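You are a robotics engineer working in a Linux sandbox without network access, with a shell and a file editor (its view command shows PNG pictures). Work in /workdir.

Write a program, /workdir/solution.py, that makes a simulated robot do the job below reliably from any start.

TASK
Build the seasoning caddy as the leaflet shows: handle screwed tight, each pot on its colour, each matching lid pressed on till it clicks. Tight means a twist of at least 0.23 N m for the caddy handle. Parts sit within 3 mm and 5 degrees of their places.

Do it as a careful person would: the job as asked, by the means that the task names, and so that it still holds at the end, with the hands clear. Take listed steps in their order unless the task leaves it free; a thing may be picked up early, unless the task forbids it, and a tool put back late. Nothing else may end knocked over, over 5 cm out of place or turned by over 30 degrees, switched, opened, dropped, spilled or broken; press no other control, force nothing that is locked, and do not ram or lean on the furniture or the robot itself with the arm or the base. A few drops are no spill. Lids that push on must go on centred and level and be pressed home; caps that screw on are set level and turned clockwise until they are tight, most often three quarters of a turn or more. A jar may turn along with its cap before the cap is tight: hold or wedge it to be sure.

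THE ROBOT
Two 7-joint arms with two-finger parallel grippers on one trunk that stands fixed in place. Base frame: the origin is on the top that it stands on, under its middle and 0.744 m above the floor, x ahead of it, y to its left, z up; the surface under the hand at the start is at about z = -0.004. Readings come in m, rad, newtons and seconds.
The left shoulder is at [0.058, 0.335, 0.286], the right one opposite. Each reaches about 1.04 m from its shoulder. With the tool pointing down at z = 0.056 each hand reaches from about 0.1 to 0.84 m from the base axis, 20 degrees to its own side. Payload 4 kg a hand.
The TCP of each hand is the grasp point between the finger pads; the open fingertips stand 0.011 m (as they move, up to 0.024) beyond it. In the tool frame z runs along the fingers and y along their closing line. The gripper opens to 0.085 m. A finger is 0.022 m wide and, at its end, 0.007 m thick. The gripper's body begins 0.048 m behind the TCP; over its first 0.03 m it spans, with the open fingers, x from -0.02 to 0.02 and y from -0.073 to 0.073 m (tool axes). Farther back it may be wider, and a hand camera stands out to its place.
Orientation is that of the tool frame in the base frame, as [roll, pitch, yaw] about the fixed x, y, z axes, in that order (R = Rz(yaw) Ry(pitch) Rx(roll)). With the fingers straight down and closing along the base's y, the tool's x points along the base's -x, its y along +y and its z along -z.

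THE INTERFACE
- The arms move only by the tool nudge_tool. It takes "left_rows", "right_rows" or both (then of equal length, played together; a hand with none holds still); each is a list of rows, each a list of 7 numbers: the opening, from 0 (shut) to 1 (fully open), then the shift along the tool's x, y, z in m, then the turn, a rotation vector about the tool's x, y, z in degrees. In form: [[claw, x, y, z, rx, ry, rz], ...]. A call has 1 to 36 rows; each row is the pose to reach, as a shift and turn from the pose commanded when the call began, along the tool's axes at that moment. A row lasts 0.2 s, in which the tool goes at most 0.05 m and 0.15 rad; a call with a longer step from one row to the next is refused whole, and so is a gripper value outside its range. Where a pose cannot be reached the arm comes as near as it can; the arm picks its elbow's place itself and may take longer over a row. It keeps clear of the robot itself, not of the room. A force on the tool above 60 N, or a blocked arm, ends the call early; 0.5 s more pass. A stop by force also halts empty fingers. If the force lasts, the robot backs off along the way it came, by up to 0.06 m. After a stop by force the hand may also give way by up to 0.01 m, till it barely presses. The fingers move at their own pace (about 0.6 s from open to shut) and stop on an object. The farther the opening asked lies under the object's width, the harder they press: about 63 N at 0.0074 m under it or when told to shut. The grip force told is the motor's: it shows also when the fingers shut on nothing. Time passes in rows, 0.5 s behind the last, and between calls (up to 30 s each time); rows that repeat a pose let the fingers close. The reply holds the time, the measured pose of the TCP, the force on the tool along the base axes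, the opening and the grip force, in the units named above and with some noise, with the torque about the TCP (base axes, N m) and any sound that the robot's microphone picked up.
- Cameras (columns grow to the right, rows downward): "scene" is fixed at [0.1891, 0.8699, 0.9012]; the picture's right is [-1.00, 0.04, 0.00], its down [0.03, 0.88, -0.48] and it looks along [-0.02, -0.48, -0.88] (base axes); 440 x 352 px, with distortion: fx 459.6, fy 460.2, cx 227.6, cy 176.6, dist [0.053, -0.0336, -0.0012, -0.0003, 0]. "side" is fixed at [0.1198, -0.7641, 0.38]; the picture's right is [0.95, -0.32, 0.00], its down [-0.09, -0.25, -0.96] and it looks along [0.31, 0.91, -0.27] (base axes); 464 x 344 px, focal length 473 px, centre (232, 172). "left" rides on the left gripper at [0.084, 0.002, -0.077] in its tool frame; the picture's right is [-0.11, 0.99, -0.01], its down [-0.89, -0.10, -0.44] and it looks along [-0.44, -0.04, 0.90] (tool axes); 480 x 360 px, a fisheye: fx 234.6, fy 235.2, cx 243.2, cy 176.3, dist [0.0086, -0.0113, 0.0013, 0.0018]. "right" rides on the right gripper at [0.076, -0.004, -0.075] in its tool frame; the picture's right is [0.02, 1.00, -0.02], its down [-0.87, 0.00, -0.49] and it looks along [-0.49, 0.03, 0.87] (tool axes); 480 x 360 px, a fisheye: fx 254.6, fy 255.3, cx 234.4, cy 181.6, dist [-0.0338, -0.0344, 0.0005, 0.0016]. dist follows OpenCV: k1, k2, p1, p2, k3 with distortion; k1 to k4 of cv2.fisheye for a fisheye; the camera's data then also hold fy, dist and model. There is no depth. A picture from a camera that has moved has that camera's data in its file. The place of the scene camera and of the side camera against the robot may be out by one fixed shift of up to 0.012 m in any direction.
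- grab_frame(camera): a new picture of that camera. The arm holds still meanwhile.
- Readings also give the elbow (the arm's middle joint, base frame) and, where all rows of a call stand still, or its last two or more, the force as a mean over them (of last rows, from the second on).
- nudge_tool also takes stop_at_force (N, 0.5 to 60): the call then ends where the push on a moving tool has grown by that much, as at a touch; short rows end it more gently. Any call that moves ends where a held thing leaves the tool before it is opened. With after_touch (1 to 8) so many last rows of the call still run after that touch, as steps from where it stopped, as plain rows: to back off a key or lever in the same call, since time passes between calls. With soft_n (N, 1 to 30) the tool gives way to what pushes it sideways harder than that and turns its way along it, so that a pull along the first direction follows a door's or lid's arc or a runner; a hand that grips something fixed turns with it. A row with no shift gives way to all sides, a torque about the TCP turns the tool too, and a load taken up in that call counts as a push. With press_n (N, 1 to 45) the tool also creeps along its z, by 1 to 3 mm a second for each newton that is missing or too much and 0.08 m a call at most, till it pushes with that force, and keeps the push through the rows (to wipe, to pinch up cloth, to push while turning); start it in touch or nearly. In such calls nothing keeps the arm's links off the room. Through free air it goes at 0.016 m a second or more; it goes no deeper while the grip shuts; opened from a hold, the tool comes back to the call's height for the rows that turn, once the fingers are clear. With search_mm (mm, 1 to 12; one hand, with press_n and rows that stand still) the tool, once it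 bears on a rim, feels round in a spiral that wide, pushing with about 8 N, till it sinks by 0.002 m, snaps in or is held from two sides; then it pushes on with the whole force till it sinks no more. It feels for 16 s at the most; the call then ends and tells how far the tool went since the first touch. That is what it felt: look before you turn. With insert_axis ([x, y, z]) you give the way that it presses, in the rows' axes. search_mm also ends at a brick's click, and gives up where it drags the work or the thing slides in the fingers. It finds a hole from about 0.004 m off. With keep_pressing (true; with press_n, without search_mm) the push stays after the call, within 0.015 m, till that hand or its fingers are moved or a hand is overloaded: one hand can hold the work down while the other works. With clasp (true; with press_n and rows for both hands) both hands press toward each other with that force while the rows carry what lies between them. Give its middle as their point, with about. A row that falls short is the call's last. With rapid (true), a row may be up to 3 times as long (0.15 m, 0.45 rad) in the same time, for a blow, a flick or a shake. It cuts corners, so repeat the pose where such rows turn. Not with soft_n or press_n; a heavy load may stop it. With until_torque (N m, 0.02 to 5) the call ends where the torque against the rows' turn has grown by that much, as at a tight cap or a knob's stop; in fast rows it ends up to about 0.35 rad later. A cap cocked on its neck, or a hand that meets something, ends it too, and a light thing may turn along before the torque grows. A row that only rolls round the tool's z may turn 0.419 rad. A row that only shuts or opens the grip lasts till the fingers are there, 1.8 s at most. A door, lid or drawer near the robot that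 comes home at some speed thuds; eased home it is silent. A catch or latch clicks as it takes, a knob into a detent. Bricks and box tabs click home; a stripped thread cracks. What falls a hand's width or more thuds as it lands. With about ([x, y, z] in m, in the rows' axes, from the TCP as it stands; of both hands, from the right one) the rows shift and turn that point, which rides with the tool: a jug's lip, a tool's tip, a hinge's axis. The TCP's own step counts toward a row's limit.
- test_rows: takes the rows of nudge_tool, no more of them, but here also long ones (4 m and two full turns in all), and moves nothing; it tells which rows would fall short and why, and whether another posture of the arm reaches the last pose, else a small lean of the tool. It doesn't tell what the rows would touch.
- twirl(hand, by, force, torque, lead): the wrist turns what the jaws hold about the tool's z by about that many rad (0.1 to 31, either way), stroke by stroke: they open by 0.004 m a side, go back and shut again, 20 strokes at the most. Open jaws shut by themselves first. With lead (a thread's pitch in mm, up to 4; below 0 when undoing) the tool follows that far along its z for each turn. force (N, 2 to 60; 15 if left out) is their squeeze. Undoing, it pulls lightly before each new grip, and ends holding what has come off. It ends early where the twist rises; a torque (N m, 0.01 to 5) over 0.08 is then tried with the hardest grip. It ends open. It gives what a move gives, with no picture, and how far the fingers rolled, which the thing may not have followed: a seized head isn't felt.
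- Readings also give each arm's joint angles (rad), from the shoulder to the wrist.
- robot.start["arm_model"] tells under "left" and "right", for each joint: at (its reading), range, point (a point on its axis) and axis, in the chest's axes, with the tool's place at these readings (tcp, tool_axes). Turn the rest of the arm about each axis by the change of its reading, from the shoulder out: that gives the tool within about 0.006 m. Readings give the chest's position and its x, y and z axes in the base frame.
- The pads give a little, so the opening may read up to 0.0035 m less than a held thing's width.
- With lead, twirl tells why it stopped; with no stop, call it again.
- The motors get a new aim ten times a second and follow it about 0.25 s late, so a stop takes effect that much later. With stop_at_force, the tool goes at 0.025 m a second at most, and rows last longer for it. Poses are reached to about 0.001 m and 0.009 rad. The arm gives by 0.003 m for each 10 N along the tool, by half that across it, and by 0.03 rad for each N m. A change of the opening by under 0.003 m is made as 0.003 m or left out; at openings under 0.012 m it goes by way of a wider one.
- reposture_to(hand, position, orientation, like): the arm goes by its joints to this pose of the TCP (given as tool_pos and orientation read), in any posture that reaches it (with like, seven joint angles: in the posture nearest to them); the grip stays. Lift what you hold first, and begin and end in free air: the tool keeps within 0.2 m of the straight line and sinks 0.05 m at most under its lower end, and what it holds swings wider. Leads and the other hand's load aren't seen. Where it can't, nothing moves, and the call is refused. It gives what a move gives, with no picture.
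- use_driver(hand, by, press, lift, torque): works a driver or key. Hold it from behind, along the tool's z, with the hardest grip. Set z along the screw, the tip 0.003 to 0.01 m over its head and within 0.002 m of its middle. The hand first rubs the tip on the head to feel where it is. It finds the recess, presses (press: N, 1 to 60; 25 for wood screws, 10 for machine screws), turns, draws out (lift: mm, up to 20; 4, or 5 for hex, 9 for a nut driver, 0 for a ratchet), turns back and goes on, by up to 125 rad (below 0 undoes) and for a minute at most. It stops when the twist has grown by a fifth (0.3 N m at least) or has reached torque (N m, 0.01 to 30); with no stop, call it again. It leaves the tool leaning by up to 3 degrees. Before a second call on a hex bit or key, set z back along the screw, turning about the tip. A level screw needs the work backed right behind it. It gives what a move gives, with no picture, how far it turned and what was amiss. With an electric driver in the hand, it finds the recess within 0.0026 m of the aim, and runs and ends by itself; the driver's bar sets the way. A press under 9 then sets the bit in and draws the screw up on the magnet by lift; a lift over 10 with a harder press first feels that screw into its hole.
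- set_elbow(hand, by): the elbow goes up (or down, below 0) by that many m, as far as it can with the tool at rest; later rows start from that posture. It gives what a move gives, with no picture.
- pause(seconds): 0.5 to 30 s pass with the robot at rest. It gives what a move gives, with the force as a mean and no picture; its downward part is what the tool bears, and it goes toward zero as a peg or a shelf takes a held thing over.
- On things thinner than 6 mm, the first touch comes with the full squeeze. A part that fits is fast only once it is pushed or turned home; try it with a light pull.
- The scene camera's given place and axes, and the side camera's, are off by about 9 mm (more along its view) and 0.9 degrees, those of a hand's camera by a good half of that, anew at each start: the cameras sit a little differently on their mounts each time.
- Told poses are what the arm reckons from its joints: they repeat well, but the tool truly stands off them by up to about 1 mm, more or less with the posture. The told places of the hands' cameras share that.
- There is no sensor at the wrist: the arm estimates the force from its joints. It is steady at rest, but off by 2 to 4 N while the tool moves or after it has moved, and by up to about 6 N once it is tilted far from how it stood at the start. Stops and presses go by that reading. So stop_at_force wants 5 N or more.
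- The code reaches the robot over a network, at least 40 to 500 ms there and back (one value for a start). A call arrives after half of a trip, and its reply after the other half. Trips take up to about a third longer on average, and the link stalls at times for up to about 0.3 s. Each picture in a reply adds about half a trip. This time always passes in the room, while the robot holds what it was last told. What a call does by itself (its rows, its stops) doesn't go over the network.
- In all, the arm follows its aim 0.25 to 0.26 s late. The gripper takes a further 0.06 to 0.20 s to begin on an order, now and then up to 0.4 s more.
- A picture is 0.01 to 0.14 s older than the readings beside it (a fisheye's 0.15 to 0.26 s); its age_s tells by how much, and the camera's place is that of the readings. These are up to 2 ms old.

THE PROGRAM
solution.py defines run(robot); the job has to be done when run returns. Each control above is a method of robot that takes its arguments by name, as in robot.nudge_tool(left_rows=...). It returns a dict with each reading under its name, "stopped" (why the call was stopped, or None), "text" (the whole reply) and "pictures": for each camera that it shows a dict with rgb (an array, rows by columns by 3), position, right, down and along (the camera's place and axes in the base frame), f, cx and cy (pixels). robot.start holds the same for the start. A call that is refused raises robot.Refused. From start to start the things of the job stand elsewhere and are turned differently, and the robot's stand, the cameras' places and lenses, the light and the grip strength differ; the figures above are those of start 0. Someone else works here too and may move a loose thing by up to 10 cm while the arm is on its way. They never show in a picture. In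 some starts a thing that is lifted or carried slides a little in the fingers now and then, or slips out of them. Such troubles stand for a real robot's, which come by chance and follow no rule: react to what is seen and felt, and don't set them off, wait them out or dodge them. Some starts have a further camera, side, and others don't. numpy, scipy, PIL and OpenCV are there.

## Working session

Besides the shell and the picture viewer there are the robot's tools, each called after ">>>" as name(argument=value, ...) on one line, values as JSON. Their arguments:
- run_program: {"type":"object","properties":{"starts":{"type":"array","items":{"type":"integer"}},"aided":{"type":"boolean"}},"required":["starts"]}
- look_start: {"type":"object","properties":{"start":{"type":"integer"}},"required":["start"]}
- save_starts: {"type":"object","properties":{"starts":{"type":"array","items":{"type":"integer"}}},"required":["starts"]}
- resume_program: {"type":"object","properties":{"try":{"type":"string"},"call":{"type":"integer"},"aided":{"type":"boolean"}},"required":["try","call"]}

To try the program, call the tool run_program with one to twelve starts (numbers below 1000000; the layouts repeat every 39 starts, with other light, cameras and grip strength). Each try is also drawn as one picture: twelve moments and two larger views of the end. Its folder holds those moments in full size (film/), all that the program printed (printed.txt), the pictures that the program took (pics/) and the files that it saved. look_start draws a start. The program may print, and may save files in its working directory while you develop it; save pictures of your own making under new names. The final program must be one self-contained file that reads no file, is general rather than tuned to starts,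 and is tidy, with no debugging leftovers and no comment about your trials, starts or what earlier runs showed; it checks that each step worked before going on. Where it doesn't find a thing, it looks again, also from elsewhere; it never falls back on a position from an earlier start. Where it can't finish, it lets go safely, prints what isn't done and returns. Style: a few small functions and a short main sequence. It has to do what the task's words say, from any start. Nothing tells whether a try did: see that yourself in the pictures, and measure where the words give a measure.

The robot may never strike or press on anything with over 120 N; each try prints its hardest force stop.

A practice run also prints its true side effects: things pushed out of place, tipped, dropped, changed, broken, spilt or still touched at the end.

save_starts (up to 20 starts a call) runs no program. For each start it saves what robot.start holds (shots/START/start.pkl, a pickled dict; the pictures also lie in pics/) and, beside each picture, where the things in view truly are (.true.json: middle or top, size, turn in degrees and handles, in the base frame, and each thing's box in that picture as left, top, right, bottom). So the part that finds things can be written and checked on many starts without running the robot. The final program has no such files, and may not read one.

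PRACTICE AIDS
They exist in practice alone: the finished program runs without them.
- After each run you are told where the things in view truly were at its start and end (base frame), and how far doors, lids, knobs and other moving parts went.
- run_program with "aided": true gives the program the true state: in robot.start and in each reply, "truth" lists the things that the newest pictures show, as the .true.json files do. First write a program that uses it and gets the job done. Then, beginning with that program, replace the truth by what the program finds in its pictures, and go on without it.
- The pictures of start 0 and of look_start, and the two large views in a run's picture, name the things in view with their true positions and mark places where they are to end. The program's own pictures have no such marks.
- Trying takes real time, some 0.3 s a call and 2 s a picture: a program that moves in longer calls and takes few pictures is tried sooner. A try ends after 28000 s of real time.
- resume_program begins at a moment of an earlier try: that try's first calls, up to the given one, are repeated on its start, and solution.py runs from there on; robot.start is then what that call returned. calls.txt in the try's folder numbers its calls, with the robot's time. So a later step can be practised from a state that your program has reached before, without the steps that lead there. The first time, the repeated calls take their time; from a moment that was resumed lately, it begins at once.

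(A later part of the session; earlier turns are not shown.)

```bash
cd /workdir && cp -r src dev/src_024 && md5sum solution.py && sed -n 420,900p solution.py
```

```text
9bf21271b63719985a194f354e471bb5  solution.py


BASE = Shape([(3.7, 0), (3.7, 84)], slab=(75, 17.7, WELL_FLOOR))
PLATE = Shape([(10.3, 0), (10.3, 24)], [(3.3, 24)], slab=(71, 4, -9), grips=[15.5], lying=(), seat=44, entry=40)
SPACER = Shape([(10.2, 0), (10.2, 26)], [(3.3, 0), (3.3, 26)], grips=[17], seat=18, entry=66)
HANDLE = Shape([(10.1, 0), (10.2, 18), (7.4, 26), (7.4, 47), (15.4, 55.5), (15.4, 70), (10.8, 73.6)], [(4.2, 0)],
               grips=[62.7, 36, 9], seat=68, entry=16)
POT = Shape([(25, 0), (25, 61), (24, 62)], [(21.9, 62)], floor=(21.9, 4), grips=[50, 31, 12], seat=14.3, entry=34)
LID = Shape([(19.5, 0), (22, 3), (22, 6.5), (25.6, 6.6), (25.6, 8.2), (6.5, 14), (8.2, 23), (8.2, 27.3), (6, 29)],
            [(8.2, 27.3)], grips=[25, 7.4], lying=(58, 130), seat=70, entry=6.5)


class Part:
    """A part, where it is taken to be, and the views that show it there."""

    def __init__(self, name, shape, colour="wood", size=MM):
        self.name, self.shape, self.colour = name, shape, colour
        self.pose, self.size, self.grip, self.views = None, size, shape.grips[0], []
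        self.carried = self.clicked = False

    def frame(self, pose=None):
        """From the shape's millimetres to the robot's base frame."""
        return (self.pose if pose is None else pose) @ np.diag([self.size] * 3 + [1])

    def middle(self):
        return origin(self.pose) + axis_of(self.pose) * self.size * self.shape.height / 2

    def width(self):
        return self.size * self.grip.width

    def tilt(self):
        return angle(axis_of(self.pose), Z)

    def skin(self):
        return placed(self.frame(), self.shape.skin)

    def hides(self, points, eye):
        points, eye = placed(inv(self.frame()), points), placed(inv(self.frame()), eye)
        rays, reach = unit(eye - points), np.hypot(self.shape.radius, self.shape.height / 2) + 2
        offset = self.shape.height / 2 * Z - points
        hidden = norm(np.cross(offset, rays)) < reach
        along = np.maximum(3, np.sum(offset * rays, 1)[hidden, None] + np.arange(-reach, reach, 2.5))
        hidden[hidden] = (self.shape.gap(points[hidden, None] + along[..., None] * rays[hidden, None]) < 1).any(1)
        return hidden


def fingertip(width):
    """How far the fingertips stand beyond the TCP at this opening."""
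    return np.sqrt(0.057 ** 2 - (width / 2 - 0.006) ** 2) - 0.0327


def gripper_boxes(width):
    """Lower and upper corners of boxes that cover the hand, in the tool frame."""
    y, tip = min(width, FULL_OPENING) / 2, fingertip(min(width, FULL_OPENING))
    finger = [[[-.011, y, tip - .02], [.011, y + .008, tip]],
              [[-.011, y, tip - .04], [.011, y + .014, tip - .02]],
              [[-.018, y - .002, tip - .062], [.018, y + .031, tip - .038]],
              [[-.02, 0, -.11], [.02, .063 + y / 4, tip - .058]]]
    other = [np.sort(np.array(box) * [1, -1, 1], 0) for box in finger]
    body = [[[-.038, -.04, -.16], [.038, .04, -.07]], [[-.06, -.025, -.125], [0, .025, -.08]],
            [[.04, -.025, -.12], [.108, .025, -.068]], [[0, -.046, -.19], [.088, .046, -.14]],
            [[-.045, -.045, -.36], [.045, .045, -.15]]]
    return np.array(finger + other + body)


def box_points(boxes, count=2):
    share = np.array(list(itertools.product(np.linspace(0, 1, count), repeat=3)))
    return boxes[:, :1] + share * (boxes[:, 1:] - boxes[:, :1])


HAND_CORNERS = box_points(gripper_boxes(FULL_OPENING)[[3, 7, 10, 11, 12]]).reshape(-1, 3)


# ---------------------------------------------------------------- pictures

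BORDER, FULL_EDGE = 60, 64
OPPONENTS = np.float32([[0.3, 1, 0], [0.5, -1, -1], [0.2, 0, 1]])
LEVEL = (1e-4, 1e-4, 0.2)
RANDOM = np.random.default_rng(0)


def blur(image, pixels):
    return cv2.GaussianBlur(image, (0, 0), pixels)


class View:
    """A picture from a hand's camera: where the hand leaves it free, and its edges as vectors of doubled angle."""

    def __init__(self, arm, picture):
        self.arm, self.picture, self.told, self.maps = arm, picture, camera_pose(picture), {}
        self.free = cv2.erode(np.uint8(blur(self.rgb(), 2).max(2) > 6), np.ones((15, 15)))
        for box in box_points(gripper_boxes(arm.width)[:8], 3):
            cv2.fillConvexPoly(self.free, cv2.convexHull(np.int32(self.pixels(placed(arm.pose, box)))), 0)
        across, down = (cv2.Sobel(self.tones(), -1, *order, scale=1 / 8) for order in ((1, 0), (0, 1)))
        doubled = np.dstack([(down ** 2 - across ** 2).sum(2), -2 * (across * down).sum(2)])
        doubled *= (self.free / (norm(doubled) + blur(norm(doubled), 2) + 3e-4))[..., None]
        self.edges = [np.int8(np.rint(gain * FULL_EDGE * blur(doubled, width)))
                      for width, gain in ((0.6, 1.7), (1.5, 2.2))]

    def rgb(self):
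        return blur(np.float32(np.pad(self.picture["rgb"], [(BORDER, BORDER)] * 2 + [(0, 0)])), 0.8)

    def tones(self):
        return cv2.transform(cv2.log(self.rgb() + 16), OPPONENTS.T)

    @property
    def pose(self):
        return self.told @ self.arm.mount_error

    def pixels(self, points):
        x, y, z = np.moveaxis(placed(inv(self.pose), points), -1, 0)
        radius, lens = np.hypot(x, y) + 1e-9, self.picture
        theta = np.arctan2(radius, z)
        factor = theta * np.polyval([*lens["dist"][::-1], 1], theta ** 2) / radius
        return np.stack([lens["cx"] + lens["f"] * factor * x, lens["cy"] + lens["fy"] * factor * y], -1) + BORDER

    def index(self, pixels):
        whole = np.int64(np.rint(pixels))
        return whole[..., 1] * self.free.shape[1] + whole[..., 0]

    def inside(self, pixels):
        return np.clip(pixels, BORDER / 2, np.array(self.free.shape[::-1]) - BORDER / 2)

    def shows(self, points):
        return self.free.take(self.index(self.inside(self.pixels(points)))) > 0

    def likeness(self, colour):
        """For each pixel, by how many percent it is of this colour. Wood is also darker than most of the picture."""
        tint = self.arm.palette[colour]
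        if tint not in self.maps:
            tones, spread = self.tones(), 0.17 + 0.4 * float(norm(np.subtract(tint, self.arm.palette["white"])))
            share = np.exp(-(norm(tones[..., 1:] - np.float32(tint)) / spread) ** 2) * self.free
            if colour == "wood":
                share *= np.clip((np.median(tones[self.free > 0, 0]) - tones[..., 0]) / 0.3, 0, 1) ** 2
            self.maps[tint] = np.uint8(np.rint(100 * share))
        return self.maps[tint]

    def along(self, index, ways, coarse=False):
        """How strongly edges run these ways at these pixels, summed over the last axis."""
        doubled = (np.complex64(unit(ways) @ [1, 1j]) ** 2).view(np.float32) / FULL_EDGE
        edges = self.edges[coarse].view(np.int16).take(index, mode="clip").view(np.int8)
        return np.einsum("...i,...i", np.float32(edges), doubled)

    def without(self, parts, others):
        """The view with the edges of these parts toned down, as far as the others don't hide them."""
        view, taken = copy.copy(self), np.zeros_like(self.free)
        for part in parts:
            taken.flat[self.index(self.pixels(visible_outline(part, self, others)[0]))] = 1
        kept = 1 - 0.75 * cv2.dilate(taken, np.ones((5, 5)))
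        view.edges = [np.int8(edges * kept[..., None]) for edges in self.edges]
        return view


def view_weights(views, points, count):
    """For each point, the weights of the so many nearest views that show it."""
    weights = np.array([view.shows(points[:, None] + 0.015 * np.sign(WELLS)).mean(1) ** 2
                        / norm(points - origin(view.pose)) ** 2 for view in views])
    return weights * (weights >= np.sort(weights, 0)[-count:][0])


def nearest(views, point, count):
    return list(itertools.compress(views, view_weights(views, point[None], count)[:, 0]))


def match(part, poses, offsets, views, coarse=False):
    """How well the part's outline and colour agree with the pictures (0 to 1), for each pose and offset from it."""
    middles = origin(poses) + axis_of(poses) * part.size * part.shape.height / 2
    total, seen = np.zeros((2, len(poses), len(offsets)))
    for view, weight in zip(views, view_weights(views, middles, 4 if coarse else 6)):
        some = weight > 0
        if not some.any():
            continue
        eye = np.einsum("ni,nij->nj", origin(view.pose) - middles[some], poses[some, :3, :3]) * (not part.shape.slab)
        sketch = part.shape.sketches[np.int32(angle(eye, Z) / 6), :, ::1 + coarse]
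        frames = part.frame(poses[some] @ turn(Z, heading(eye)))
        edge, onward, surface = view.pixels(placed(frames, sketch.swapaxes(0, 1)))
        moves = view.index(view.pixels(middles[some, None] + offsets) - view.pixels(middles[some, None]))[..., None]
        index = lambda pixels: view.index(view.inside(pixels))[:, None] + moves
        outline = view.along(index(edge), (onward - edge)[:, None], coarse) / edge.shape[1]
        colour = view.likeness(part.colour).take(index(surface[:, ::3]), mode="clip").mean(2) / 100
        total[some] += weight[some, None] * outline * (0.2 + 0.8 * np.sqrt(colour))
        seen[some] += weight[some, None] * view.free.take(index(edge[:, ::1 + coarse]), mode="clip").mean(2)
    return total / np.maximum(seen, 7) * np.where(poses[:, 2, 2:3] < (-0.4 if part.colour == "wood" else 0.6), 0.8, 1)


def lowest(part, poses):
    radius, height = part.shape.profile.T * part.size
    rims = axis_of(poses)[..., 2:] * height - norm(axis_of(poses)[..., :2])[..., None] * radius
    return origin(poses)[..., 2:] + rims.min(-1, keepdims=True)


def first_guesses(part, views, tiles):
    """The part standing, leaning or lying on those tiles that show its colour."""
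    spots = tiles[:, None] + np.array(grid([-0.012, 0, 0.012], [-0.012, 0, 0.012], [0.005, 0.025])).T
    weights = view_weights(views, tiles, 6)
    colour = [view.likeness(part.colour).take(view.index(view.inside(view.pixels(spots)))).max(1) for view in views]
    colour = np.sum(weights * colour, 0) / (weights.sum(0) + 1e-9)
    tiles = tiles[colour >= min(20, colour.max())]
    tilts = [(0, 1), (14, 6), (28, 10), (88, 24), (130, 10), (180, 1)] + [(60, 14)] * part.carried
    if part.shape.slab:
        tilts = [(0, 1)] + [(10, 6), (22, 10)] * part.carried
    turns = np.vstack([turn(compass(np.arange(count) * 360 / count), tilt) @ turn(Z, yaw)
                       for tilt, count in tilts for yaw in np.arange(0, 90, 7.5 if part.shape.slab else 90)])
    turns = turns @ shift(-part.size * part.shape.height / 2 * Z)
    return (shift(tiles[:, None] - lowest(part, turns) * Z) @ turns).reshape(-1, 4, 4)


def locate(part, views, centre, reach, others):
    """Gives the part its best pose within reach (x, y) of the centre, and returns its evidence. The part rests at the
    centre's height, or by up to a board's thickness under it."""
    tiles = centre + np.array(grid(*(0.04 * np.arange(-(half // 0.04), half // 0.04 + 1) for half in reach), [0])).T
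    taken = [spatial.ConvexHull(other.skin()[:, :2]).equations
             for other in others if lowest(other, other.pose) > centre[2] - 0.015]
    middle = shift(part.size * part.shape.height / 2 * Z)

    def settle(poses, offsets, coarse):
        scores = match(part, poses, offsets, views, coarse)
        scores *= abs(lowest(part, poses) + offsets[:, 2] - centre[2] + 0.006) < 0.009
        poses = shift(offsets[scores.argmax(1)]) @ poses
        vacant = np.all([((poses @ middle)[:, [0, 1, 3], 3] @ sides.T).max(1) > 0 for sides in taken], 0)
        return poses, scores.max(1) * np.where(vacant, 1, 0.6)

    def best(poses, *how):
        return map(np.concatenate, zip(*(settle(some, *how) for some in np.array_split(poses, len(poses) // 200 + 1))))

    across = np.arange(-0.0175, 0.02, 0.005)
    poses, scores = best(first_guesses(part, views, tiles), np.array(grid(across, across, [-0.001, -0.01])).T, True)
    poses = poses[np.argsort(-scores)[:600]]
    near = norm(origin(poses @ middle)[:, None] - origin(poses @ middle)) < 0.02
    poses = poses[np.tril(near, -1).sum(1) < 4]
    wobble = np.array([0.02, 0.02, 0.06] if part.shape.slab else [0.15] * 3)
    for spread, count in ((1, 60), (0.7, 30), (0.5, 12), (0.3, 6)):
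        steps = RANDOM.normal(0, spread * wobble, (len(poses[:count]), 12, 3)) * (np.arange(12) > 0)[:, None]
        poses = (poses[:count, None] @ middle @ rigid(0 * Z, steps) @ inv(middle)).reshape(-1, 4, 4)
        poses, scores = best(poses, np.array(grid(*[range(-2, 3)] * 3)).T * [0.0015, 0.0015, 0.0025] * spread, False)
        winners = np.arange(0, len(poses), 12) + scores.reshape(-1, 12).argmax(1)
        poses = poses[winners[np.argsort(-scores[winners])]]
    part.pose = poses[0]
    fit([part], nearest(views, part.middle(), 6), others, (2, 2, 2))
    return evidence(part, views, others)


def agreement(part, views, pose=None):
    return match(part, np.array([part.pose if pose is None else pose]), np.zeros((1, 3)), views)[0, 0]


def in_sight(part, points, view, others):
    """Which of the part's points are in the picture and not behind another part."""
    shown = view.shows(points)
    for other in others:
        if other is not part and other.pose is not None:
            shown &= ~other.hides(points, origin(view.pose))
    return shown


def visible_outline(part, view, others):
    points, ways = part.shape.outline(placed(inv(part.frame()), origin(view.pose))[0])
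    points, ways = placed(part.frame(), points), rotated(part.pose, ways)
    shown = in_sight(part, points, view, others)
    return points[shown], ways[shown]


def support(group, views, others, moves=np.eye(4)[None]):
    """For each move of a rigid group of parts, how much of its outline then lies on edges (0 to 1)."""
    total, seen = np.full(len(moves), 2.0), np.full(len(moves), 4.0)
    for view in views:
        points, ways = joined(visible_outline(part, view, others) for part in group)
        points, ways = points[::len(points) // 150 + 1], ways[::len(points) // 150 + 1]
        for some in np.array_split(np.arange(len(moves)), len(moves) // 500 + 1):
            edge, onward = (view.pixels(placed(moves[some], spots)) for spots in (points, points + MM * ways))
            index = view.index(view.inside(edge))
            total[some] += view.along(index, onward - edge)
            seen[some] += view.free.take(index).sum(1)
    return total / np.maximum(seen, np.median(seen))


def evidence(part, views, others):
    """How plainly the views show the part at its pose (0 to 1)."""
    shown = support([part], nearest(views, part.middle(), 6), others)[0]
    return np.sqrt(max(0, shown) * max(0, agreement(part, views)))


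def edge_offsets(part, view, others, reach):
    """Points of the part's outline, their pixels per metre across it, and how many pixels off the edges lie."""
    points, ways = visible_outline(part, view, others)
    pixels = view.pixels(points)
    slopes = (view.pixels(points[:, None] + 1e-5 * np.eye(3)) - pixels[:, None]) / 1e-5
    across = unit(np.einsum("ni,nij->nj", ways, slopes))[:, ::-1] * [1, -1]
    steps = np.arange(-reach - 1, reach + 1.01, 0.25)
    if not len(points):
        return points, points, np.zeros(0), np.zeros(0)
    samples = np.float32(pixels[:, None] + across[:, None] * steps[:, None])
    strips = cv2.remap(view.rgb(), samples, None, cv2.INTER_CUBIC) + 16
    strips = strips / strips.mean(1, keepdims=True) @ OPPONENTS
    contrast = ndimage.gaussian_filter1d(norm(strips[:, 6:] - strips[:, :-6]), 1.5, mode="nearest")
    before, at, after, steps = contrast[:, :-2], contrast[:, 1:-1], contrast[:, 2:], steps[4:-4]
    peaks = at * ((at > before) & (at >= after))
    pick = np.arange(len(points)), (peaks * np.exp(-(steps / reach) ** 2)).argmax(1)
    offsets = steps[pick[1]] + 0.125 * np.clip((before - after) / (before + after - 2 * at - 1e-9), -1, 1)[pick]
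    return points, np.einsum("nij,nj->ni", slopes, across), offsets, np.clip(peaks[pick] / 0.15 - 0.15, 0, 1)


def fit(group, views, others=(), reaches=(4, 3, 2, 2), doubt=(0.01, 0.2), axes=DOWN, calibrate=False):
    """Moves a rigid group of parts so that its outline lies on the pictures' edges. doubt: how far (m, rad) its pose
    may be out along and about the axes. With calibrate, also corrects the parts' size and how the cameras sit."""
    arms = list(dict.fromkeys(view.arm for view in views)) * calibrate
    doubts = np.r_[doubt[0] * np.ones(3), doubt[1] * np.ones(3), 0.1 if calibrate else 0.02,
                   ([0.005] * 3 + [0.01] * 3) * len(arms)]
    moved = np.zeros(len(doubts))
    for reach in reaches:
        pivot, rows = group[0].middle(), [np.zeros(len(doubts) + 2)]
        for view, part in itertools.product(views, group):
            points, slopes, offsets, weights = edge_offsets(part, view, others, reach)
            columns = [rotated(inv(axes), v) for v in (slopes, np.cross(points - pivot, slopes))]
            columns += [np.sum(slopes * (points - (origin(part.pose) if calibrate else part.middle())), 1)]
            for arm in arms:
                columns += [-rotated(inv(view.pose), v) * (arm is view.arm)
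                            for v in (slopes, np.cross(points - origin(view.pose), slopes))]
            rows.append(np.column_stack(columns + [offsets, weights]))
        rows = np.vstack(rows)
        system, offsets, step = rows[:, :-2] * doubts, rows[:, -2], 0 * moved
        for scale in (1, 0.5, 0.3, 0.3):
            weighted = system.T * 0.5 * rows[:, -1] / (1 + ((offsets - system @ step) / (scale * reach)) ** 2)
            step = np.linalg.solve(weighted @ system + np.eye(len(step)), weighted @ offsets - moved)
        moved, step = moved + step, step * doubts
        moved[6] *= calibrate
        for part in group:
            part.pose = about(pivot, rigid(*rotated(axes, step[:6].reshape(2, 3)))) @ part.pose
            part.size *= 1 + calibrate * step[6]
        for arm, change in zip(arms, step[7:].reshape(-1, 2, 3)):
            arm.mount_error = arm.mount_error @ rigid(*change)


def stand_up(part):
    part.pose = about(part.middle(), swing(axis_of(part.pose), Z)) @ part.pose


def fit_loose(part, views, others):
    """Fits a loose part. One that is nearly upright stands flat."""
    fit([part], views, others)
    if part.tilt() < (1.5 if part.shape.slab else 6):
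        stand_up(part)
        fit([part], views, others, (2, 2), (0.01, LEVEL))


def openness(pot, height, view, others):
    """Above zero where this end looks like the pot's mouth: grey inside or, if it is white, darker than the rim."""
    eye, points = origin(view.pose), compass(np.arange(0, 360, 15))[:, None] * np.arange(6, 25)[:, None]
    points = placed(pot.frame(), points + height * Z)
    tones = cv2.remap(view.tones(), np.float32(view.pixels(points)), None, cv2.INTER_LINEAR)
    inside = np.median(tones[:, :9], (0, 1))
    bright_rim = np.percentile(tones[:, -5:, 0].max(1), 30) - inside[0] - 0.08
    grey = 0.17 - min(norm(inside[1:] - view.arm.palette["white"]), 0.34)
    facing = unit(eye - points.mean((0, 1))) @ unit(points.mean((0, 1)) - pot.middle())
    shown = in_sight(pot, points[:, 6], view, others).mean()
    return max(facing - 0.15, 0) * shown ** 4 * (bright_rim if pot.colour == "white" else grey)


def find_top(part, views, others):
    """Settles which end is the top, for the parts whose outline does not tell."""
    wrong = part.shape is SPACER and part.tilt() > 135
    if part.shape is POT:
        wrong = sum(openness(part, POT.height, view, others) - openness(part, 0, view, others) for view in views) < 0
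    if wrong:
        part.pose = about(part.middle(), turn(part.pose[:3, 0], 180)) @ part.pose


def refine(part, views, others):
    fit([part], views, others, (4, 3))
    find_top(part, views, others)
    fit_loose(part, views, others)


def snap(group, views, others, moves, penalties=0):
    """Gives a rigid group of parts that one of the moves which puts it best on the pictures' edges."""
    move = moves[np.argmax(support(group, views, others, moves) - penalties)]
    for part in group:
        part.pose = move @ part.pose


def read_discs(base, views):
    """Gives each camera its palette from the discs in the base, and returns the wells by colour, if all are there."""
    ring = circle(12, WELL_FLOOR * Z)[0]
    spots = placed(base.frame(), np.array([well + ring for well in WELLS] + [ring + 4 * Z]))
    readings = {view: view.tones().reshape(-1, 3)[view.index(view.inside(view.pixels(spots))), 1:] for view in views}
    tints = np.median(list(readings.values()), (0, 2))
    contrasts = lambda green, red, yellow, white: [white[0] - green[0], red[0] - white[0], white[1] - yellow[1]]
    order = list(max(itertools.permutations(range(4)), key=lambda order: np.sum(tints[list(order)] * TINTS[:4])))
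    if min(contrasts(*tints[order])) < 0.2:
        return None
    for arm in {view.arm for view in views}:
        own = np.median([readings[view] for view in views if view.arm is arm], (0, 2))
        arm.palette = dict(zip(COLOURS + ("wood",), map(tuple, own[order + [4]])))
    return dict(zip(COLOURS, WELLS[order]))


# ---------------------------------------------------------------- choosing how to hold a part

Plan = collections.namedtuple("Plan", "cost arm stance grip grasp goal final")
SPINS, PITCHES, BITES = np.arange(0, 360, 15), np.arange(-180, 180, 5), (0.008, 0.004, 0.0015)
SLACK, IMPOSSIBLE = 0.012, 100


def grasps(part):
    """Tool poses in the part's frame, all round its axis and leaning in various ways, and what they cost."""
    if part.grip.endwise:
        spin, side, aside, bite = grid(SPINS, (-90, 90), (-0.005, 0, 0.005), BITES)
        leans, costs = turn(X, side) @ shift(np.outer(aside, X)), 4 + 200 * abs(aside)
    else:
        spin, pitch, bite = grid(SPINS, PITCHES, BITES)
        end_on = np.exp(-((pitch - 47) / 28) ** 2)  # the camera then cannot see where a long part's foot is
        leans, costs = turn(Y, pitch), abs(pitch) / 20 + 6 * end_on * (part.shape is HANDLE)
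    poses = shift(part.size * part.grip.height * Z) @ turn(Z, spin) @ leans @ DOWN
    poses = poses @ shift(np.outer(bite - fingertip(part.width()), Z))
    free = clearance(poses, gripper_boxes(part.width() + 0.004), part.size * part.shape.skin[::3]) > 0.0005
    return poses, np.where(free, costs + 2 * (BITES[0] / bite - 1), IMPOSSIBLE)


def thinned(points):
    return points[np.unique(points // 0.005 @ [1, 1e3, 1e6], return_index=True)[1]]


def obstacles(bench, but):
    """Points on the arms' columns and the mast, and on and under all parts but one: a hand comes in from above."""
    posts = [circle(55, arm.shoulder * (X + Y) / MM + height * Z) for arm in bench.arms for height in range(0, 400, 15)]
    posts += [circle(62, height * Z) for height in range(0, 121, 15)]
    skins = thinned(np.vstack([part.skin() for part in bench.parts if part is not but]))
    points = np.vstack([skins - drop * MM * Z for drop in range(0, 61, 10)])
    return thinned(np.vstack([points[points[:, 2] >= skins[:, 2].min()], joined(posts)[0][::5] * MM]))


def clearance(poses, boxes, points):
    """The least gap between the boxes of the hand and the points, for a stack of tool poses."""
    gaps, spans = [], np.float32([(box.mean(0), np.ptp(box, axis=0) / 2) for box in boxes])[..., None, None]
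    for some in np.array_split(poses, len(poses) // 50 + 1):
        local = np.moveaxis(np.float32(placed(inv(some), points)), -1, 0).copy()
        gaps += list(np.min([(abs(local - middle) - half).max(0).min(1, initial=1) for middle, half in spans], 0))
    return np.array(gaps)


def behind(points):
    """How far these points, taken from the caddy, reach into the corner behind the board where the leaflet leans."""
    x, y, z = np.moveaxis(points, -1, 0)
    return np.minimum(x - 0.15 - 0.35 * z, -y - 0.16).max(-1).clip(0)


def strain(bench, part, pose, tools):
    """For each arm, how awkward it is to hold the part at this pose from each of the tool poses, and to open the
    fingers there."""
    sweep = np.array([gripper_boxes(part.width()), gripper_boxes(part.width() + SLACK)])
    boxes, base = np.stack([sweep.min((0, 2)), sweep.max((0, 2))], 1), origin(bench.base.pose)
    corners = box_points(boxes).reshape(-1, 3)
    hand, ground = placed(tools, corners) - base, lowest(part, pose) - base[2]
    able = (hand[..., 2] > np.where(corners[:, 2] > -0.012, ground + 0.001, np.minimum(ground + 0.015, 0.008))).all(1)
    able = np.array([able & arm.reaches(tools) for arm in bench.arms])
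    points, gap = obstacles(bench, part), np.zeros(len(tools))
    away = norm((points - origin(pose))[:, :2])
    gap[able.any(0)] = clearance(tools[able.any(0)], boxes, points[(away > 0.005) & (away < 0.2 + points[:, 2])])
    tilt = angle(axis_of(tools), -Z)
    cost = (tilt / 35) ** 2 + (tilt / 60) ** 6 + 150 * behind(hand) + 6 * (1 - gap / 0.012).clip(0) ** 2
    cost = cost + [((norm(arm.wrist(arm.overhead(tools))) - 0.52) / 0.2) ** 4 for arm in bench.arms]
    for arm, failed in bench.failures:
        alike = np.exp(-(norm(rotvec_of(inv(failed) @ tools)) / 0.4) ** 2 - (norm(origin(tools - failed)) / 0.05) ** 2)
        cost[bench.arms.index(arm)] += 4 * alike
    return np.where(able, cost + IMPOSSIBLE * (gap < -0.002), 10 * IMPOSSIBLE)


def stances(part):
    """The poses that the part may be taken to have. Round parts get a level y axis."""
    if part.shape.slab:
        return [part.pose]
    ups = [axis_of(part.pose), -axis_of(part.pose)][:1 + (part.shape is SPACER and part.tilt() > 45)]
    foot = shift(-part.size * part.shape.height / 2 * Z)
    return [shift(part.middle()) @ turn(Z, heading(up)) @ turn(Y, angle(up, Z)) @ foot for up in ups]


def resting_poses(bench, part, turns):
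    """The part, turned in these ways, on the freest spots of the board beside the base."""
    spots = origin(bench.base.pose) + np.array(grid([-0.02, 0.03, 0.08], np.r_[-28:-11, 12:29] / 100, [0])).T
    room = spatial.cKDTree(obstacles(bench, part)[:, :2]).query(spots[:, :2])[0].reshape(6, -1)
    spots = spots.reshape(6, -1, 3)[range(6), room.argmax(1)][room.max(1) >= min(0.05, room.max())]
```

```bash
cd /workdir && sed -n 900,1460p solution.py
```

```text
    spots = spots.reshape(6, -1, 3)[range(6), room.argmax(1)][room.max(1) >= min(0.05, room.max())]
    turns = turns @ shift(-part.size * part.shape.height / 2 * Z)
    return (shift(spots[:, None] - lowest(part, turns) * Z) @ turns).reshape(-1, 4, 4)


def hold_costs(bench, part, poses):
    """The part's grasps by spin and kind, and for each of its poses what they cost, by arm, spin and kind."""
    (holds, extra), spins = grasps(part), 4 if part.shape.slab else len(SPINS)
    costs, free = np.full((len(poses), len(bench.arms), len(holds)), 10.0 * IMPOSSIBLE), extra < IMPOSSIBLE
    costs[..., free] = [strain(bench, part, pose, pose @ holds[free]) + extra[free] / 2 for pose in poses]
    return holds.reshape(spins, -1, 4, 4), costs.reshape(len(poses), len(bench.arms), spins, -1)


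def plans(bench, part, grip, goals, final=False):
    """For each of the goals, the best way to bring the part there by this grip. The way on to its seat counts too."""
    part.grip, starts = part.shape.grips[0], stances(part)
    least = hold_costs(bench, part, [bench.seat(part), *goals])[1].min(2)
    onward = (not final) * (2 + part.shape.grips.index(grip) + (least[0] + least[1:]).min((1, 2)).clip(0, 30))
    part.grip = grip
    holds, costs = hold_costs(bench, part, [*goals, *starts])
    for stance, start in zip(starts, costs[len(goals):]):
        for goal, end, rest in zip(goals, costs, onward):
            total = start[:, :, None] + end[:, None] + rest
            hand, taken, given, kind = np.unravel_index(total.argmin(), total.shape)
            grasp, release = holds[taken, kind], holds[given, kind]
            yield Plan(total.min(), bench.arms[hand], stance, grip, grasp, goal @ release, final)


def best_plan(bench, part):
    """How to bring the part to its seat or, where that is better done with a second grasp, to a spot on the board."""
    main, upright = part.shape.grips[0], turn(Z, [0])
    anyhow = np.vstack([upright] + [turn(Z, np.arange(0, 360, 60)) @ turn(Y, tilt) for tilt in part.shape.lying])
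    found = list(plans(bench, part, main, [bench.seat(part)], final=True))
    detours = [(9, main, upright), (13, main, anyhow)] + [(22, grip, anyhow) for grip in part.shape.grips[1:]]
    for good, grip, turns in detours:
        if min(plan.cost for plan in found) > good:
            found += plans(bench, part, grip, resting_poses(bench, part, turns))
    plan = min(found, key=lambda plan: plan.cost)
    part.pose, part.grip = plan.stance, plan.grip
    return plan


# ---------------------------------------------------------------- what is where

def viewpoint(arm, target, lean, yaw, distance, earlier):
    """The pose in reach that points at the target, near the wished lean and yaw and off the earlier views."""
    tilt, bearing, extra = grid(np.arange(0, 51, 5), np.arange(0, 360, 20), np.arange(-180, 180, 20))
    back = (turn(Z, bearing) @ turn(Y, tilt))[:, :3, 2]
    poses = shift(target) @ swing(Z, back) @ turn(Z, yaw + extra) @ DOWN @ shift([0.36 * distance - 0.05, 0, -distance])
    poses = shift((0.2 - origin(poses)[:, 2:]).clip(0) * Z) @ poses
    wrist = arm.wrist(poses) + arm.shoulder
    fine = arm.reaches(poses) & (wrist[:, 0] < 0.56) & (wrist[:, 0] > 0.14)
    fine &= norm((origin(poses) - arm.shoulder)[:, :2]) > 0.18
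    if not fine.any():
        raise Blocked(f"the {arm.name} hand cannot look there")
    cost = angle(back, lean + Z) + 0.2 * abs(extra) + 1000 * (~fine + behind(placed(poses, HAND_CORNERS) - arm.site))
    for view in earlier:
        cost += 3 * (30 - angle(origin(poses @ arm.mount) - target, origin(view.pose) - target)).clip(0)
    return poses[cost.argmin()]


class Bench:
    """The arms, the parts and what is known about them. The caddy is the base with all that is on it so far."""

    def __init__(self, robot):
        self.arms = [Arm(robot, "left"), Arm(robot, "right")]
        self.parts = [Part("base", BASE), Part("spacer", SPACER), Part("plate", PLATE), Part("handle", HANDLE)]
        self.parts += [Part(f"{colour} {name}", shape, colour) for name, shape in (("pot", POT), ("lid", LID))
                       for colour in COLOURS]
        self.base, self.plate, self.caddy = self.parts[0], self.parts[2], self.parts[:1]
        self.wells, self.failures = None, []

    def seat(self, part):
        return self.base.pose @ shift(part.size * (self.wells.get(part.colour, 0) + part.shape.seat * Z))

    def work_at(self, site):
        for arm in self.arms:
            arm.site = site

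    def arm_near(self, point):
        return self.arms[int(point[1] < 0)]

    def loose(self):
        return [part for part in self.parts if part not in self.caddy]

    @contextlib.contextmanager
    def trying(self, arm, tool):
        """Notes a tool pose that fails, so that the next plan differs."""
        self.failures.append((arm, tool))
        yield
        self.failures.pop()

    def go(self, arm, pose):
        """Sends an arm to the pose, after swinging the other one out of its way."""
        other = self.arms[arm is self.arms[0]]
        nearest_y = max(other.side * origin(pose @ shift(-back * Z))[1] for back in (0, arm.hand))
        out, stands = nearest_y + 0.28 - abs(other.shoulder[1]), origin(other.pose) - other.shoulder
        if other.side * stands[1] < min(out, 0.2) or norm(stands[:2]) > 0.22 or stands[2] < 0.03:
            bearing = other.side * np.degrees(np.arcsin(np.clip((out + 0.1) / 0.21, -0.3, 1)))
            tucked = shift([0.21, 0, 0.04]) @ turn(Z, -90 * other.side) @ DOWN
            other.travel(shift(other.shoulder) @ turn(Z, bearing) @ tucked)
        arm.travel(pose)

    def look(self, arm, target, lean, yaw, distance, earlier=()):
        self.go(arm, viewpoint(arm, target, lean, yaw, distance, earlier))
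        arm.opening = FULL_OPENING
        return arm.look()

    def inspect(self, arm, target, yaw, earlier=()):
        """The earlier views and two close ones from new sides, with the hand turned by about this yaw."""
        views, target = list(earlier), target * (X + Y) + (origin(self.base.pose) + 0.02) * Z
        for side in (-0.4, 0.4):
            views.append(self.look(arm, target, side * compass(yaw + 90), yaw, 0.19, views))
        return views

    def survey(self, spread=1):
        """Pictures from both hands: of the base from all round, and of the table on either side of it."""
        views, spin, centre = [], RANDOM.uniform(-20, 20), origin(self.base.pose)
        shots = [((0, 0), (0, 0), 0, 0.2), ((0, 0), (-0.45, 0), 120, 0.24),
                 ((0, 0), (0.2, -0.2), 240, 0.24), ((0, 0), (0.3, 0.4), 300, 0.24)]
        for spot, yaws in (((-0.11, 0.14), (270, 180)), ((0.11, 0.14), (90, 0)),
                           ((0.11, 0.32), (180, 90)), ((-0.11, 0.32), (270, 0))):
            shots += [(spot, (0, 0), yaw, 0.26) for yaw in yaws]
        for arm, (spot, lean, yaw, distance) in itertools.product(self.arms, shots):
            spot, lean = np.array([spot, lean]) @ [X, arm.side * Y]
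            with contextlib.suppress(Blocked):
                views.append(self.look(arm, centre + spread * spot, lean, arm.side * yaw + spin, distance))
        if not views:
            raise Blocked("the hands cannot look around")
        return views

    def spot_base(self, view, centre):
        """Finds the base roughly in one picture: the best square slab that has the four discs."""
        found = []
        for size in (0.95 * MM, MM, 1.05 * MM):
            slabs = []
            for _ in range(2):
                slab = Part("slab", BASE, size=size)
                score = locate(slab, [view.without(slabs, ())], centre, (0.16, 0.28), slabs)
                slabs.append(slab)
                if read_discs(slab, [view]):
                    found.append((score, size, slab.pose))
                    break
        if found:
            _, self.base.size, self.base.pose = max(found)
            fit([self.base], [view], doubt=(0.005, LEVEL), calibrate=True)
            stand_up(self.base)
        return bool(found)

    def calibrate(self, views):
        """Measures the base, and with it the size of all parts and how the cameras sit. Tells whether all agrees."""
        close, most = nearest(views, self.base.middle(), 10), nearest(views, self.base.middle(), 20)
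        fit([self.base], most, (), (12, 12, 8, 6, 4, 3, 2, 2), (0.02, LEVEL), calibrate=True)
        for part in self.parts:
            part.size = self.base.size
        self.wells = read_discs(self.base, close)
        return self.wells and np.sort([support([self.base], [view], ())[0] for view in close])[1] > 0.25

    def seek(self, part, views, centre, reach, others):
        """Looks for the part around the centre and, once it has been carried, on the caddy. Returns its evidence."""
        foot = origin(self.base.pose)
        found = [(locate(part, views, centre * (X + Y) + foot * Z, reach, others), part.pose)]
        if part.carried and (abs(centre - foot)[:2] - reach < 0.08).all():
            found += [(locate(part, views, foot + part.size * level * Z, (0.08, 0.08), others), part.pose)
                      for level in range(19, 84, 16)]
            part.pose = self.seat(part)
            found += [(evidence(part, views, others), part.pose)]
        score, part.pose = max(found, key=lambda pair: pair[0])
        return score

    def find_loose(self, views, spread=1, lost=None):
        """Finds the parts one by one, the plainest first, each among the edges that are still unexplained."""
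        known, unexplained = list(self.caddy), [view.without(self.caddy, self.caddy) for view in views]
        order = [PLATE, LID, POT, HANDLE, SPACER]
        for part in sorted(self.loose(), key=lambda part: (part is lost, order.index(part.shape))):
            score = self.seek(part, unexplained, origin(self.base.pose), (0.28 * spread, 0.52 * spread), known)
            part.views = nearest(views, part.middle(), 6)
            refine(part, part.views, known)
            known.append(part)
            unexplained = [view.without([part], known) for view in unexplained]

    def find_all(self):
        between = np.mean([origin(arm.pose)[1] for arm in self.arms])
        for x, y in ((0.32, -0.05), (0.3, -0.15), (0.34, 0.1), (0.26, 0), (0.32, -0.3), (0.32, 0.25)):
            centre = np.array([x, between + y, 0.012])
            self.work_at(centre)
            if self.spot_base(self.look(self.arm_near(centre), centre, 0 * Z, 0, 0.33), centre):
                self.work_at(origin(self.base.pose))
                views = self.survey()
                if self.calibrate(views):
                    return self.find_loose(views)
                for arm in self.arms:
                    arm.mount_error = np.eye(4)
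        raise Trouble("the base is nowhere to be seen")

    def look_around(self, part, spread):
        """Finds the caddy and all loose parts anew. The last views of this part show where it is not."""
        views = self.survey(spread)
        self.track_caddy(nearest(views, self.base.middle(), 4))
        self.find_loose(views + part.views[-2:], spread, part)

    def refind(self, part, views):
        """Tells whether the last two views show the part where it was taken to be. If not, seeks it in all views."""
        others = [other for other in self.parts if other is not part]
        unexplained = [view.without(others, others) for view in views]
        part.views = part.views[-6:] + views[-2:]
        refine(part, part.views, others)
        pose, score = part.pose, evidence(part, unexplained[-2:], others)
        if score > 0.55 or self.seek(part, unexplained, part.middle(), (0.125, 0.125), others) < score + 0.12:
            part.pose = pose
            return score > (0.18 if norm(origin(pose - self.seat(part))) < 0.01 else 0.3)
        part.views = list(views)
        refine(part, views, others)
        return False

    def plate_twist(self, views):
        """Measures by how many degrees the plate is turned against the base."""
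        for slab in (self.plate, self.base):
            snap([slab], views, self.parts, about(origin(slab.pose), turn(Z, np.arange(-45, 45))))
            fit([slab], views, self.parts, doubt=((0.001, 0.001, 0.0002), LEVEL))
        return wrap(heading(self.plate.pose[:3, 0]) - heading(self.base.pose[:3, 0]), 90)

    def track_caddy(self, views):
        """Measures where the caddy stands. It may have been moved or, while it holds no pots, its plate turned."""
        found = []

        def fits():
            fit(self.caddy, views, self.parts, doubt=((0.003, 0.003, 0.0002), LEVEL))
            found.append((support(self.caddy, views, self.parts)[0], [part.pose for part in self.caddy]))
            return found[-1][0]

        if fits() < 0.7 and self.caddy[-1].shape in (PLATE, HANDLE) and len(views) > 1:
            self.plate_twist(views)
            fits()
        if max(score for score, _ in found) < 0.5:
            x, y, yaw = grid(*[np.arange(-36, 37) * 0.003] * 2, np.radians(np.arange(-30, 31, 3)))
            moves = about(origin(self.base.pose), rigid(np.c_[x, y, 0 * x], np.outer(yaw, Z)))
            snap(self.caddy, views, self.parts, moves, np.minimum(0.1, 10 * np.hypot(x, y) + 0.3 * abs(yaw)))
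            fits()
        score, poses = max(found, key=lambda pair: pair[0])
        for part, pose in zip(self.caddy, poses):
            part.pose = pose
        if score < 0.3:
            raise Missing("the caddy is not where it was")

    def inspect_caddy(self, arm, tool):
        views = self.inspect(arm, origin(self.base.pose), yaw_of(tool))
        self.track_caddy(views)
        return views


# ---------------------------------------------------------------- putting a part on

def study(bench, part):
    """Looks at the part from close by, until the hand that is to take it sees it where it was seen before."""
    plan, views = best_plan(bench, part), []
    for attempt in range(4):
        arm = plan.arm
        views = bench.inspect(arm, part.middle(), yaw_of(part.pose @ plan.grasp), views[-4:])
        there, plan = bench.refind(part, views), best_plan(bench, part)
        if there and (plan.arm is arm or attempt > 1) and plan.cost < IMPOSSIBLE:
            return plan
    raise Missing("no hand can get at it" if there else "it is not where it was")


def pick(bench, part, plan):
    """Takes the part, after a last look from just above it."""
    arm, closing = plan.arm, (part.pose @ plan.grasp)[:3, 1]
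    back = shift(0.06 * unit(Z - closing[2] * closing))
    arm.opening = min(part.width() + SLACK, FULL_OPENING)
    bench.go(arm, back @ part.pose @ plan.grasp)
    views, part.views = part.views + [arm.look()], []
    fit_loose(part, views, bench.parts)
    if support([part], views[-1:], bench.parts)[0] < 0.35:
        raise Trouble("it has been moved")
    grasp = part.pose @ plan.grasp
    arm.move(back @ grasp)
    if arm.touch(grasp, 0.004) and norm(origin(arm.pose - grasp)) > 0.002:
        arm.grip(part.width() + SLACK / 3)
        arm.touch(grasp)
    if norm(origin(arm.pose - grasp)) > 0.007:
        raise Trouble("something is in the fingers' way")
    part.pose = arm.pose @ shift(origin(inv(arm.pose) @ grasp) * (X + Z)) @ inv(plan.grasp)
    arm.squeeze(part)
    part.carried, part.clicked = True, False
    arm.move(shift(0.04 * Z) @ arm.aim, 0.008)


def measure_in_hand(part, view):
    """Finds how the part sits between the pads. It counts as slid or swung only where that fits clearly better."""
    tool, before = view.arm.pose, part.pose
    doubt = (0.001, 0.0003, 0.001), (0.008, 0.015, 0.05 if part.shape.slab else 0.008)
    x, z, swung = grid(*[np.arange(-14, 15) * MM] * 2, np.radians(np.arange(-30, 31, 3)))
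    pivot, slides = placed(part.frame(), part.grip.height * Z)[0], rotated(tool, np.c_[x, 0 * x, z])
    found = []
    for axis in (None, tool[:3, 1], tool[:3, 2] / 2):
        part.pose = before
        if axis is not None:
            moves = about(pivot, rigid(slides, np.outer(swung, axis)))
            snap([part], [view], (), moves, 1.8 * np.hypot(x, z) ** 0.5 + 0.3 * abs(swung) ** 0.5)
        fit([part], [view], (), (3, 2, 2), doubt, tool)
        margin = 0 if axis is None else 0.08 + 12 * norm(origin(part.pose - before))
        found.append((support([part], [view], ())[0] - margin, part.pose))
    _, part.pose = max(found, key=lambda pair: pair[0])
    if support([part], [view], ())[0] < 0.2:
        raise Trouble("it sits badly in the fingers")


def tool_for(arm, target):
    """The nearest tool pose that brings the held part to the target."""
    pose = arm.load.pose
    motion = swing(axis_of(pose), axis_of(target))
    if arm.load.shape.slab:
        motion = turn(Z, wrap(heading(target[:3, 0]) - heading((motion @ pose)[:3, 0]), 90)) @ motion
    return shift(origin(target)) @ motion @ shift(-origin(pose)) @ arm.pose


def bring(bench, part, plan):
    """Holds the part just over its goal, looking on the way down. Returns the part's goal."""
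    arm, goal = plan.arm, plan.goal @ inv(plan.grasp)
    hover = shift((part.size * part.shape.entry * plan.final + 0.015) * Z)
    bench.go(arm, arm.overhead(plan.goal))
    for _ in range(4):
        view, before = arm.look(), arm.aim
        measure_in_hand(part, view)
        if plan.final:
            bench.track_caddy([view])
            goal = bench.seat(part)
        tool = tool_for(arm, hover @ goal)
        if norm(origin(tool - before)[:2]) > 0.01:
            bench.go(arm, arm.overhead(tool))
        arm.descend(tool)
        if norm(origin(tool - before)) < 0.004:
            break
    return goal


def lower(arm, part, goal):
    """Lowers the part to its seat, feeling for the opening where it bears on a rim."""
    home = {HANDLE: 0.009, LID: 0.007}.get(part.shape, 0.003)
    for search in (4, 6, 8, 0):
        arm.touch(shift((origin(goal - part.pose)[2] - 0.006) * Z) @ arm.aim)
        height = origin(part.pose - goal)[2]
        on_rim = height > part.size * part.shape.entry - 0.005
        if height < home or part.shape is LID and part.clicked:
            return
        if search:
            arm.press(12, **{"search_mm": search} if on_rim or search == 6 else {})
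    if on_rim or height > 0.02:
        raise Trouble("it does not go on")


def press_lid(arm, lid):
    """Presses ever harder until the lid has clicked."""
    for newtons, options in ((20, {}), (42, {}), (42, {"search_mm": 3}), (45, {})):
        arm.press(newtons, **options)
        if lid.clicked:
            break


def set_down(arm, level):
    """Lowers the held part until it rests, near this level."""
    arm.touch(shift((level - 0.02 - lowest(arm.load, arm.load.pose)) * Z) @ arm.aim, 0.003)


def let_go(arm):
    if arm.width > arm.opening + 0.001:
        arm.grip(arm.width + SLACK)
    with contextlib.suppress(Blocked):
        arm.move(shift(0.03 * Z) @ arm.aim, 0.01)
    arm.rise()


def put_aside(bench, arm, part):
    """Sets a held part down on a free spot of the board, upright if it can."""
    rests = resting_poses(bench, part, np.array([np.eye(4), shift(-origin(part.pose)) @ part.pose]))
    tools = [about(origin(rest), turn(Z, SPINS)) @ rest @ inv(part.pose) @ arm.pose for rest in rests]
    costs = [strain(bench, part, rest, some)[bench.arms.index(arm)] + min(angle(axis_of(rest), Z), 8)
             for rest, some in zip(rests, tools)]
    for tool in np.vstack(tools)[np.argsort(costs, None)[:20:4]]:
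        with contextlib.suppress(Blocked):
            bench.go(arm, shift(0.05 * Z) @ tool)
            return set_down(arm, origin(bench.base.pose)[2])


def transfer(bench, part, plan):
    """Picks the part up and puts it on the caddy, or on the board for a better grasp."""
    arm = plan.arm
    try:
        with bench.trying(arm, part.pose @ plan.grasp):
            pick(bench, part, plan)
        with bench.trying(arm, plan.goal):
            goal = bring(bench, part, plan)
            if not plan.final:
                return set_down(arm, origin(bench.base.pose)[2])
            lower(arm, part, goal)
            if part.shape is LID:
                press_lid(arm, part)
    except Trouble:
        if arm.load:
            put_aside(bench, arm, part)
        raise
    finally:
        let_go(arm)


def check_seat(bench, part, views, proud):
    """Makes sure that the part sits in its place on the caddy, at most so much too high."""
    seat = bench.seat(part)
    if norm(origin(part.pose - seat)[:2]) > 0.01:
        raise Trouble("it is beside its place")
    part.pose = seat
    heights = np.arange(0, part.size * part.shape.entry + 0.004, MM)
    snap([part], views, bench.parts, shift(np.outer(heights, Z)), np.minimum(0.15, 20 * heights))
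    fit([part], views, bench.parts, doubt=(0.002, (0.03, 0.03, 0.1)))
    find_top(part, views, bench.parts)
    offset, shown = origin(part.pose - seat), support([part], views, bench.parts)[0]
    if shown < 0.2 or norm(offset[:2]) > 0.006 or offset[2] > proud or part.tilt() > 4.5:
        raise Trouble("it is not in its place")


def install(bench, part):
    """Puts the part on the caddy, if need be by way of the board. A lid that has clicked on is left there."""
    for _ in range(3):
        plan = study(bench, part)
        if part.shape is LID and part.clicked and norm(origin(part.pose - bench.seat(part))) < 0.015:
            return bench.caddy.append(part)
        if plan.final and part.shape in (PLATE, HANDLE):
            bench.inspect_caddy(plan.arm, plan.goal)
        transfer(bench, part, plan)
        if plan.final:
            proud = {HANDLE: 0.01, LID: 0.004}.get(part.shape, 0.003)
            check_seat(bench, part, bench.inspect_caddy(plan.arm, plan.goal), proud)
            if part.shape is LID and not part.clicked:
                raise Trouble("it did not click")
            return bench.caddy.append(part)
    raise Trouble("there is no good grasp on it")


def recheck(bench, pot):
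    """Looks whether a jolt has since tipped the pot onto the rim of its well. If so, it is put in again."""
    if pot in bench.caddy:
        views = bench.inspect(bench.arm_near(pot.middle()), pot.middle(), heading(origin(bench.base.pose - pot.pose)))
        bench.track_caddy(views)
        bench.caddy.remove(pot)
        check_seat(bench, pot, views, 0.003)
        if pot.tilt() < 2.8:
            return bench.caddy.append(pot)
    install(bench, pot)


# ---------------------------------------------------------------- screwing the handle down

STROKE, LAST_BIT, SNUG, TIGHT = 160, 16, 0.36, 0.7


def push_plate(bench):
    """Turns the plate square with the base by pushing on one edge with the sides of both open fingers."""
    edge = shift([-bench.plate.size * PLATE.slab[0], 0, 0.002]) @ turn(Y, -8) @ DOWN @ shift([0.01, 0, -0.003])
    tools, off = bench.seat(bench.plate) @ turn(Z, [0, 90, 180, 270]) @ edge, shift(0.025 * X)
    room = clearance(tools @ off, gripper_boxes(FULL_OPENING), obstacles(bench, bench.plate)).clip(None, 0.015)
    merit = np.array([room + (arm.reaches(tools) & arm.reaches(tools @ off))
                      - 0.01 * abs(norm(arm.wrist(tools)) - 0.45) for arm in bench.arms])
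    arm, tool = bench.arms[merit.argmax() // 4], tools[merit.argmax() % 4]
    arm.opening = FULL_OPENING
    bench.go(arm, shift(0.05 * Z) @ tool @ off)
    if not arm.touch(tool @ off, 0.004):
        arm.move(tool, 0.002)
        arm.move(tool @ off, 0.008)
    arm.rise()


def square_plate(bench, arm, tool):
    """Makes sure that the plate lies square with the base, looking with this arm."""
    for degrees in (1.5, 1.5, 2.5, 4):
        if abs(bench.plate_twist(bench.inspect_caddy(arm, tool))) < degrees:
            return
        push_plate(bench)
    raise Trouble("the plate under it stays askew")


def plan_strokes(bench, handle):
    """The arm, and the tool pose in the base's frame from which it can best turn the handle by a stroke."""
    holds, extra = grasps(handle)
    pose = shift(0.002 * Z) @ bench.seat(handle)
    costs = (strain(bench, handle, pose, pose @ holds) + 5 * extra).reshape(len(bench.arms), len(SPINS), -1)
    costs = sum(np.roll(costs, step, 1) for step in range(len(SPINS) // 2 + 1)).reshape(len(bench.arms), -1)
    hand, start = np.unravel_index(costs.argmin(), costs.shape)
    if costs.min() > 3 * IMPOSSIBLE:
        raise Trouble("no hand can turn it")
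    return bench.arms[hand], inv(bench.base.pose) @ pose @ holds[start]


def make_strokes(bench, handle, arm, start):
    """Turns the handle by a few strokes, pressing so that the base cannot turn along. Once it is snug, it gets a last
    slow bit. Tells whether the twist held through that."""
    turns = about(origin(bench.base.pose), turn(Z, -np.arange(181)))
    arm.opening = handle.width() + 2 * SLACK
    bench.go(arm, shift(0.04 * Z) @ start)
    if arm.touch(start, 0.004):
        raise Trouble("something is in the fingers' way")
    for _ in range(5):
        arm.squeeze(handle, 0.012)
        tight = arm.screw(turns[5:STROKE + 1:5], SNUG) >= SNUG and arm.screw(turns[1:LAST_BIT + 1], TIGHT) > SNUG
        turned = int(np.degrees(norm(rotvec_of(inv(start) @ arm.pose))))
        arm.grip(handle.width() + SLACK)
        if tight:
            return True
        arm.follow(turns[:turned + 1:5][::-1] @ start)
    return False


def tighten(bench, handle):
    """Screws the handle down. Between the strokes it looks that the plate's holes are still over the wells."""
    for _ in range(6):
        arm, grasp = plan_strokes(bench, handle)
        handle.pose = shift((origin(handle.pose) - origin(bench.base.pose)) * Z) @ bench.base.pose
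        square_plate(bench, arm, bench.base.pose @ grasp)
        try:
            with bench.trying(arm, bench.base.pose @ grasp):
                if make_strokes(bench, handle, arm, bench.base.pose @ grasp):
                    break
        finally:
            let_go(arm)
    else:
        print("The handle's twist could not be felt: it may not be tight.")
    views = bench.inspect_caddy(arm, bench.base.pose @ grasp)
    handle.pose = bench.seat(handle)
    check_seat(bench, handle, views, 0.002)


# ---------------------------------------------------------------- the job

def persist(step, bench, part):
    """Tries the step until it works, looking around again when something is missing or it keeps failing."""
    lost, spreads = False, itertools.cycle((1, 1.4))
    for attempt in range(9):
        try:
            if lost:
                bench.look_around(part, next(spreads))
            return step(bench, part)
        except Trouble as trouble:
            print(f"The {part.name}: {trouble}.")
            lost = isinstance(trouble, Missing) or attempt % 3 == 2
    raise Trouble(f"the {part.name} keeps failing")


def run(robot):
    bench = Bench(robot)
    order = ((install, SPACER), (install, PLATE), (install, HANDLE), (tighten, HANDLE),
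             (install, POT), (recheck, POT), (install, LID))
    steps = [(step, part) for step, shape in order for part in bench.parts if part.shape is shape]
    try:
        bench.find_all()
        while steps:
            persist(steps[0][0], bench, steps[0][1])
            steps.pop(0)
        print("The caddy is built.")
    except Trouble as trouble:
        left = ", ".join(f"{step.__name__} the {part.name}" for step, part in steps)
        print(f"Stopped, as {trouble}. Not done: {left}.")
```

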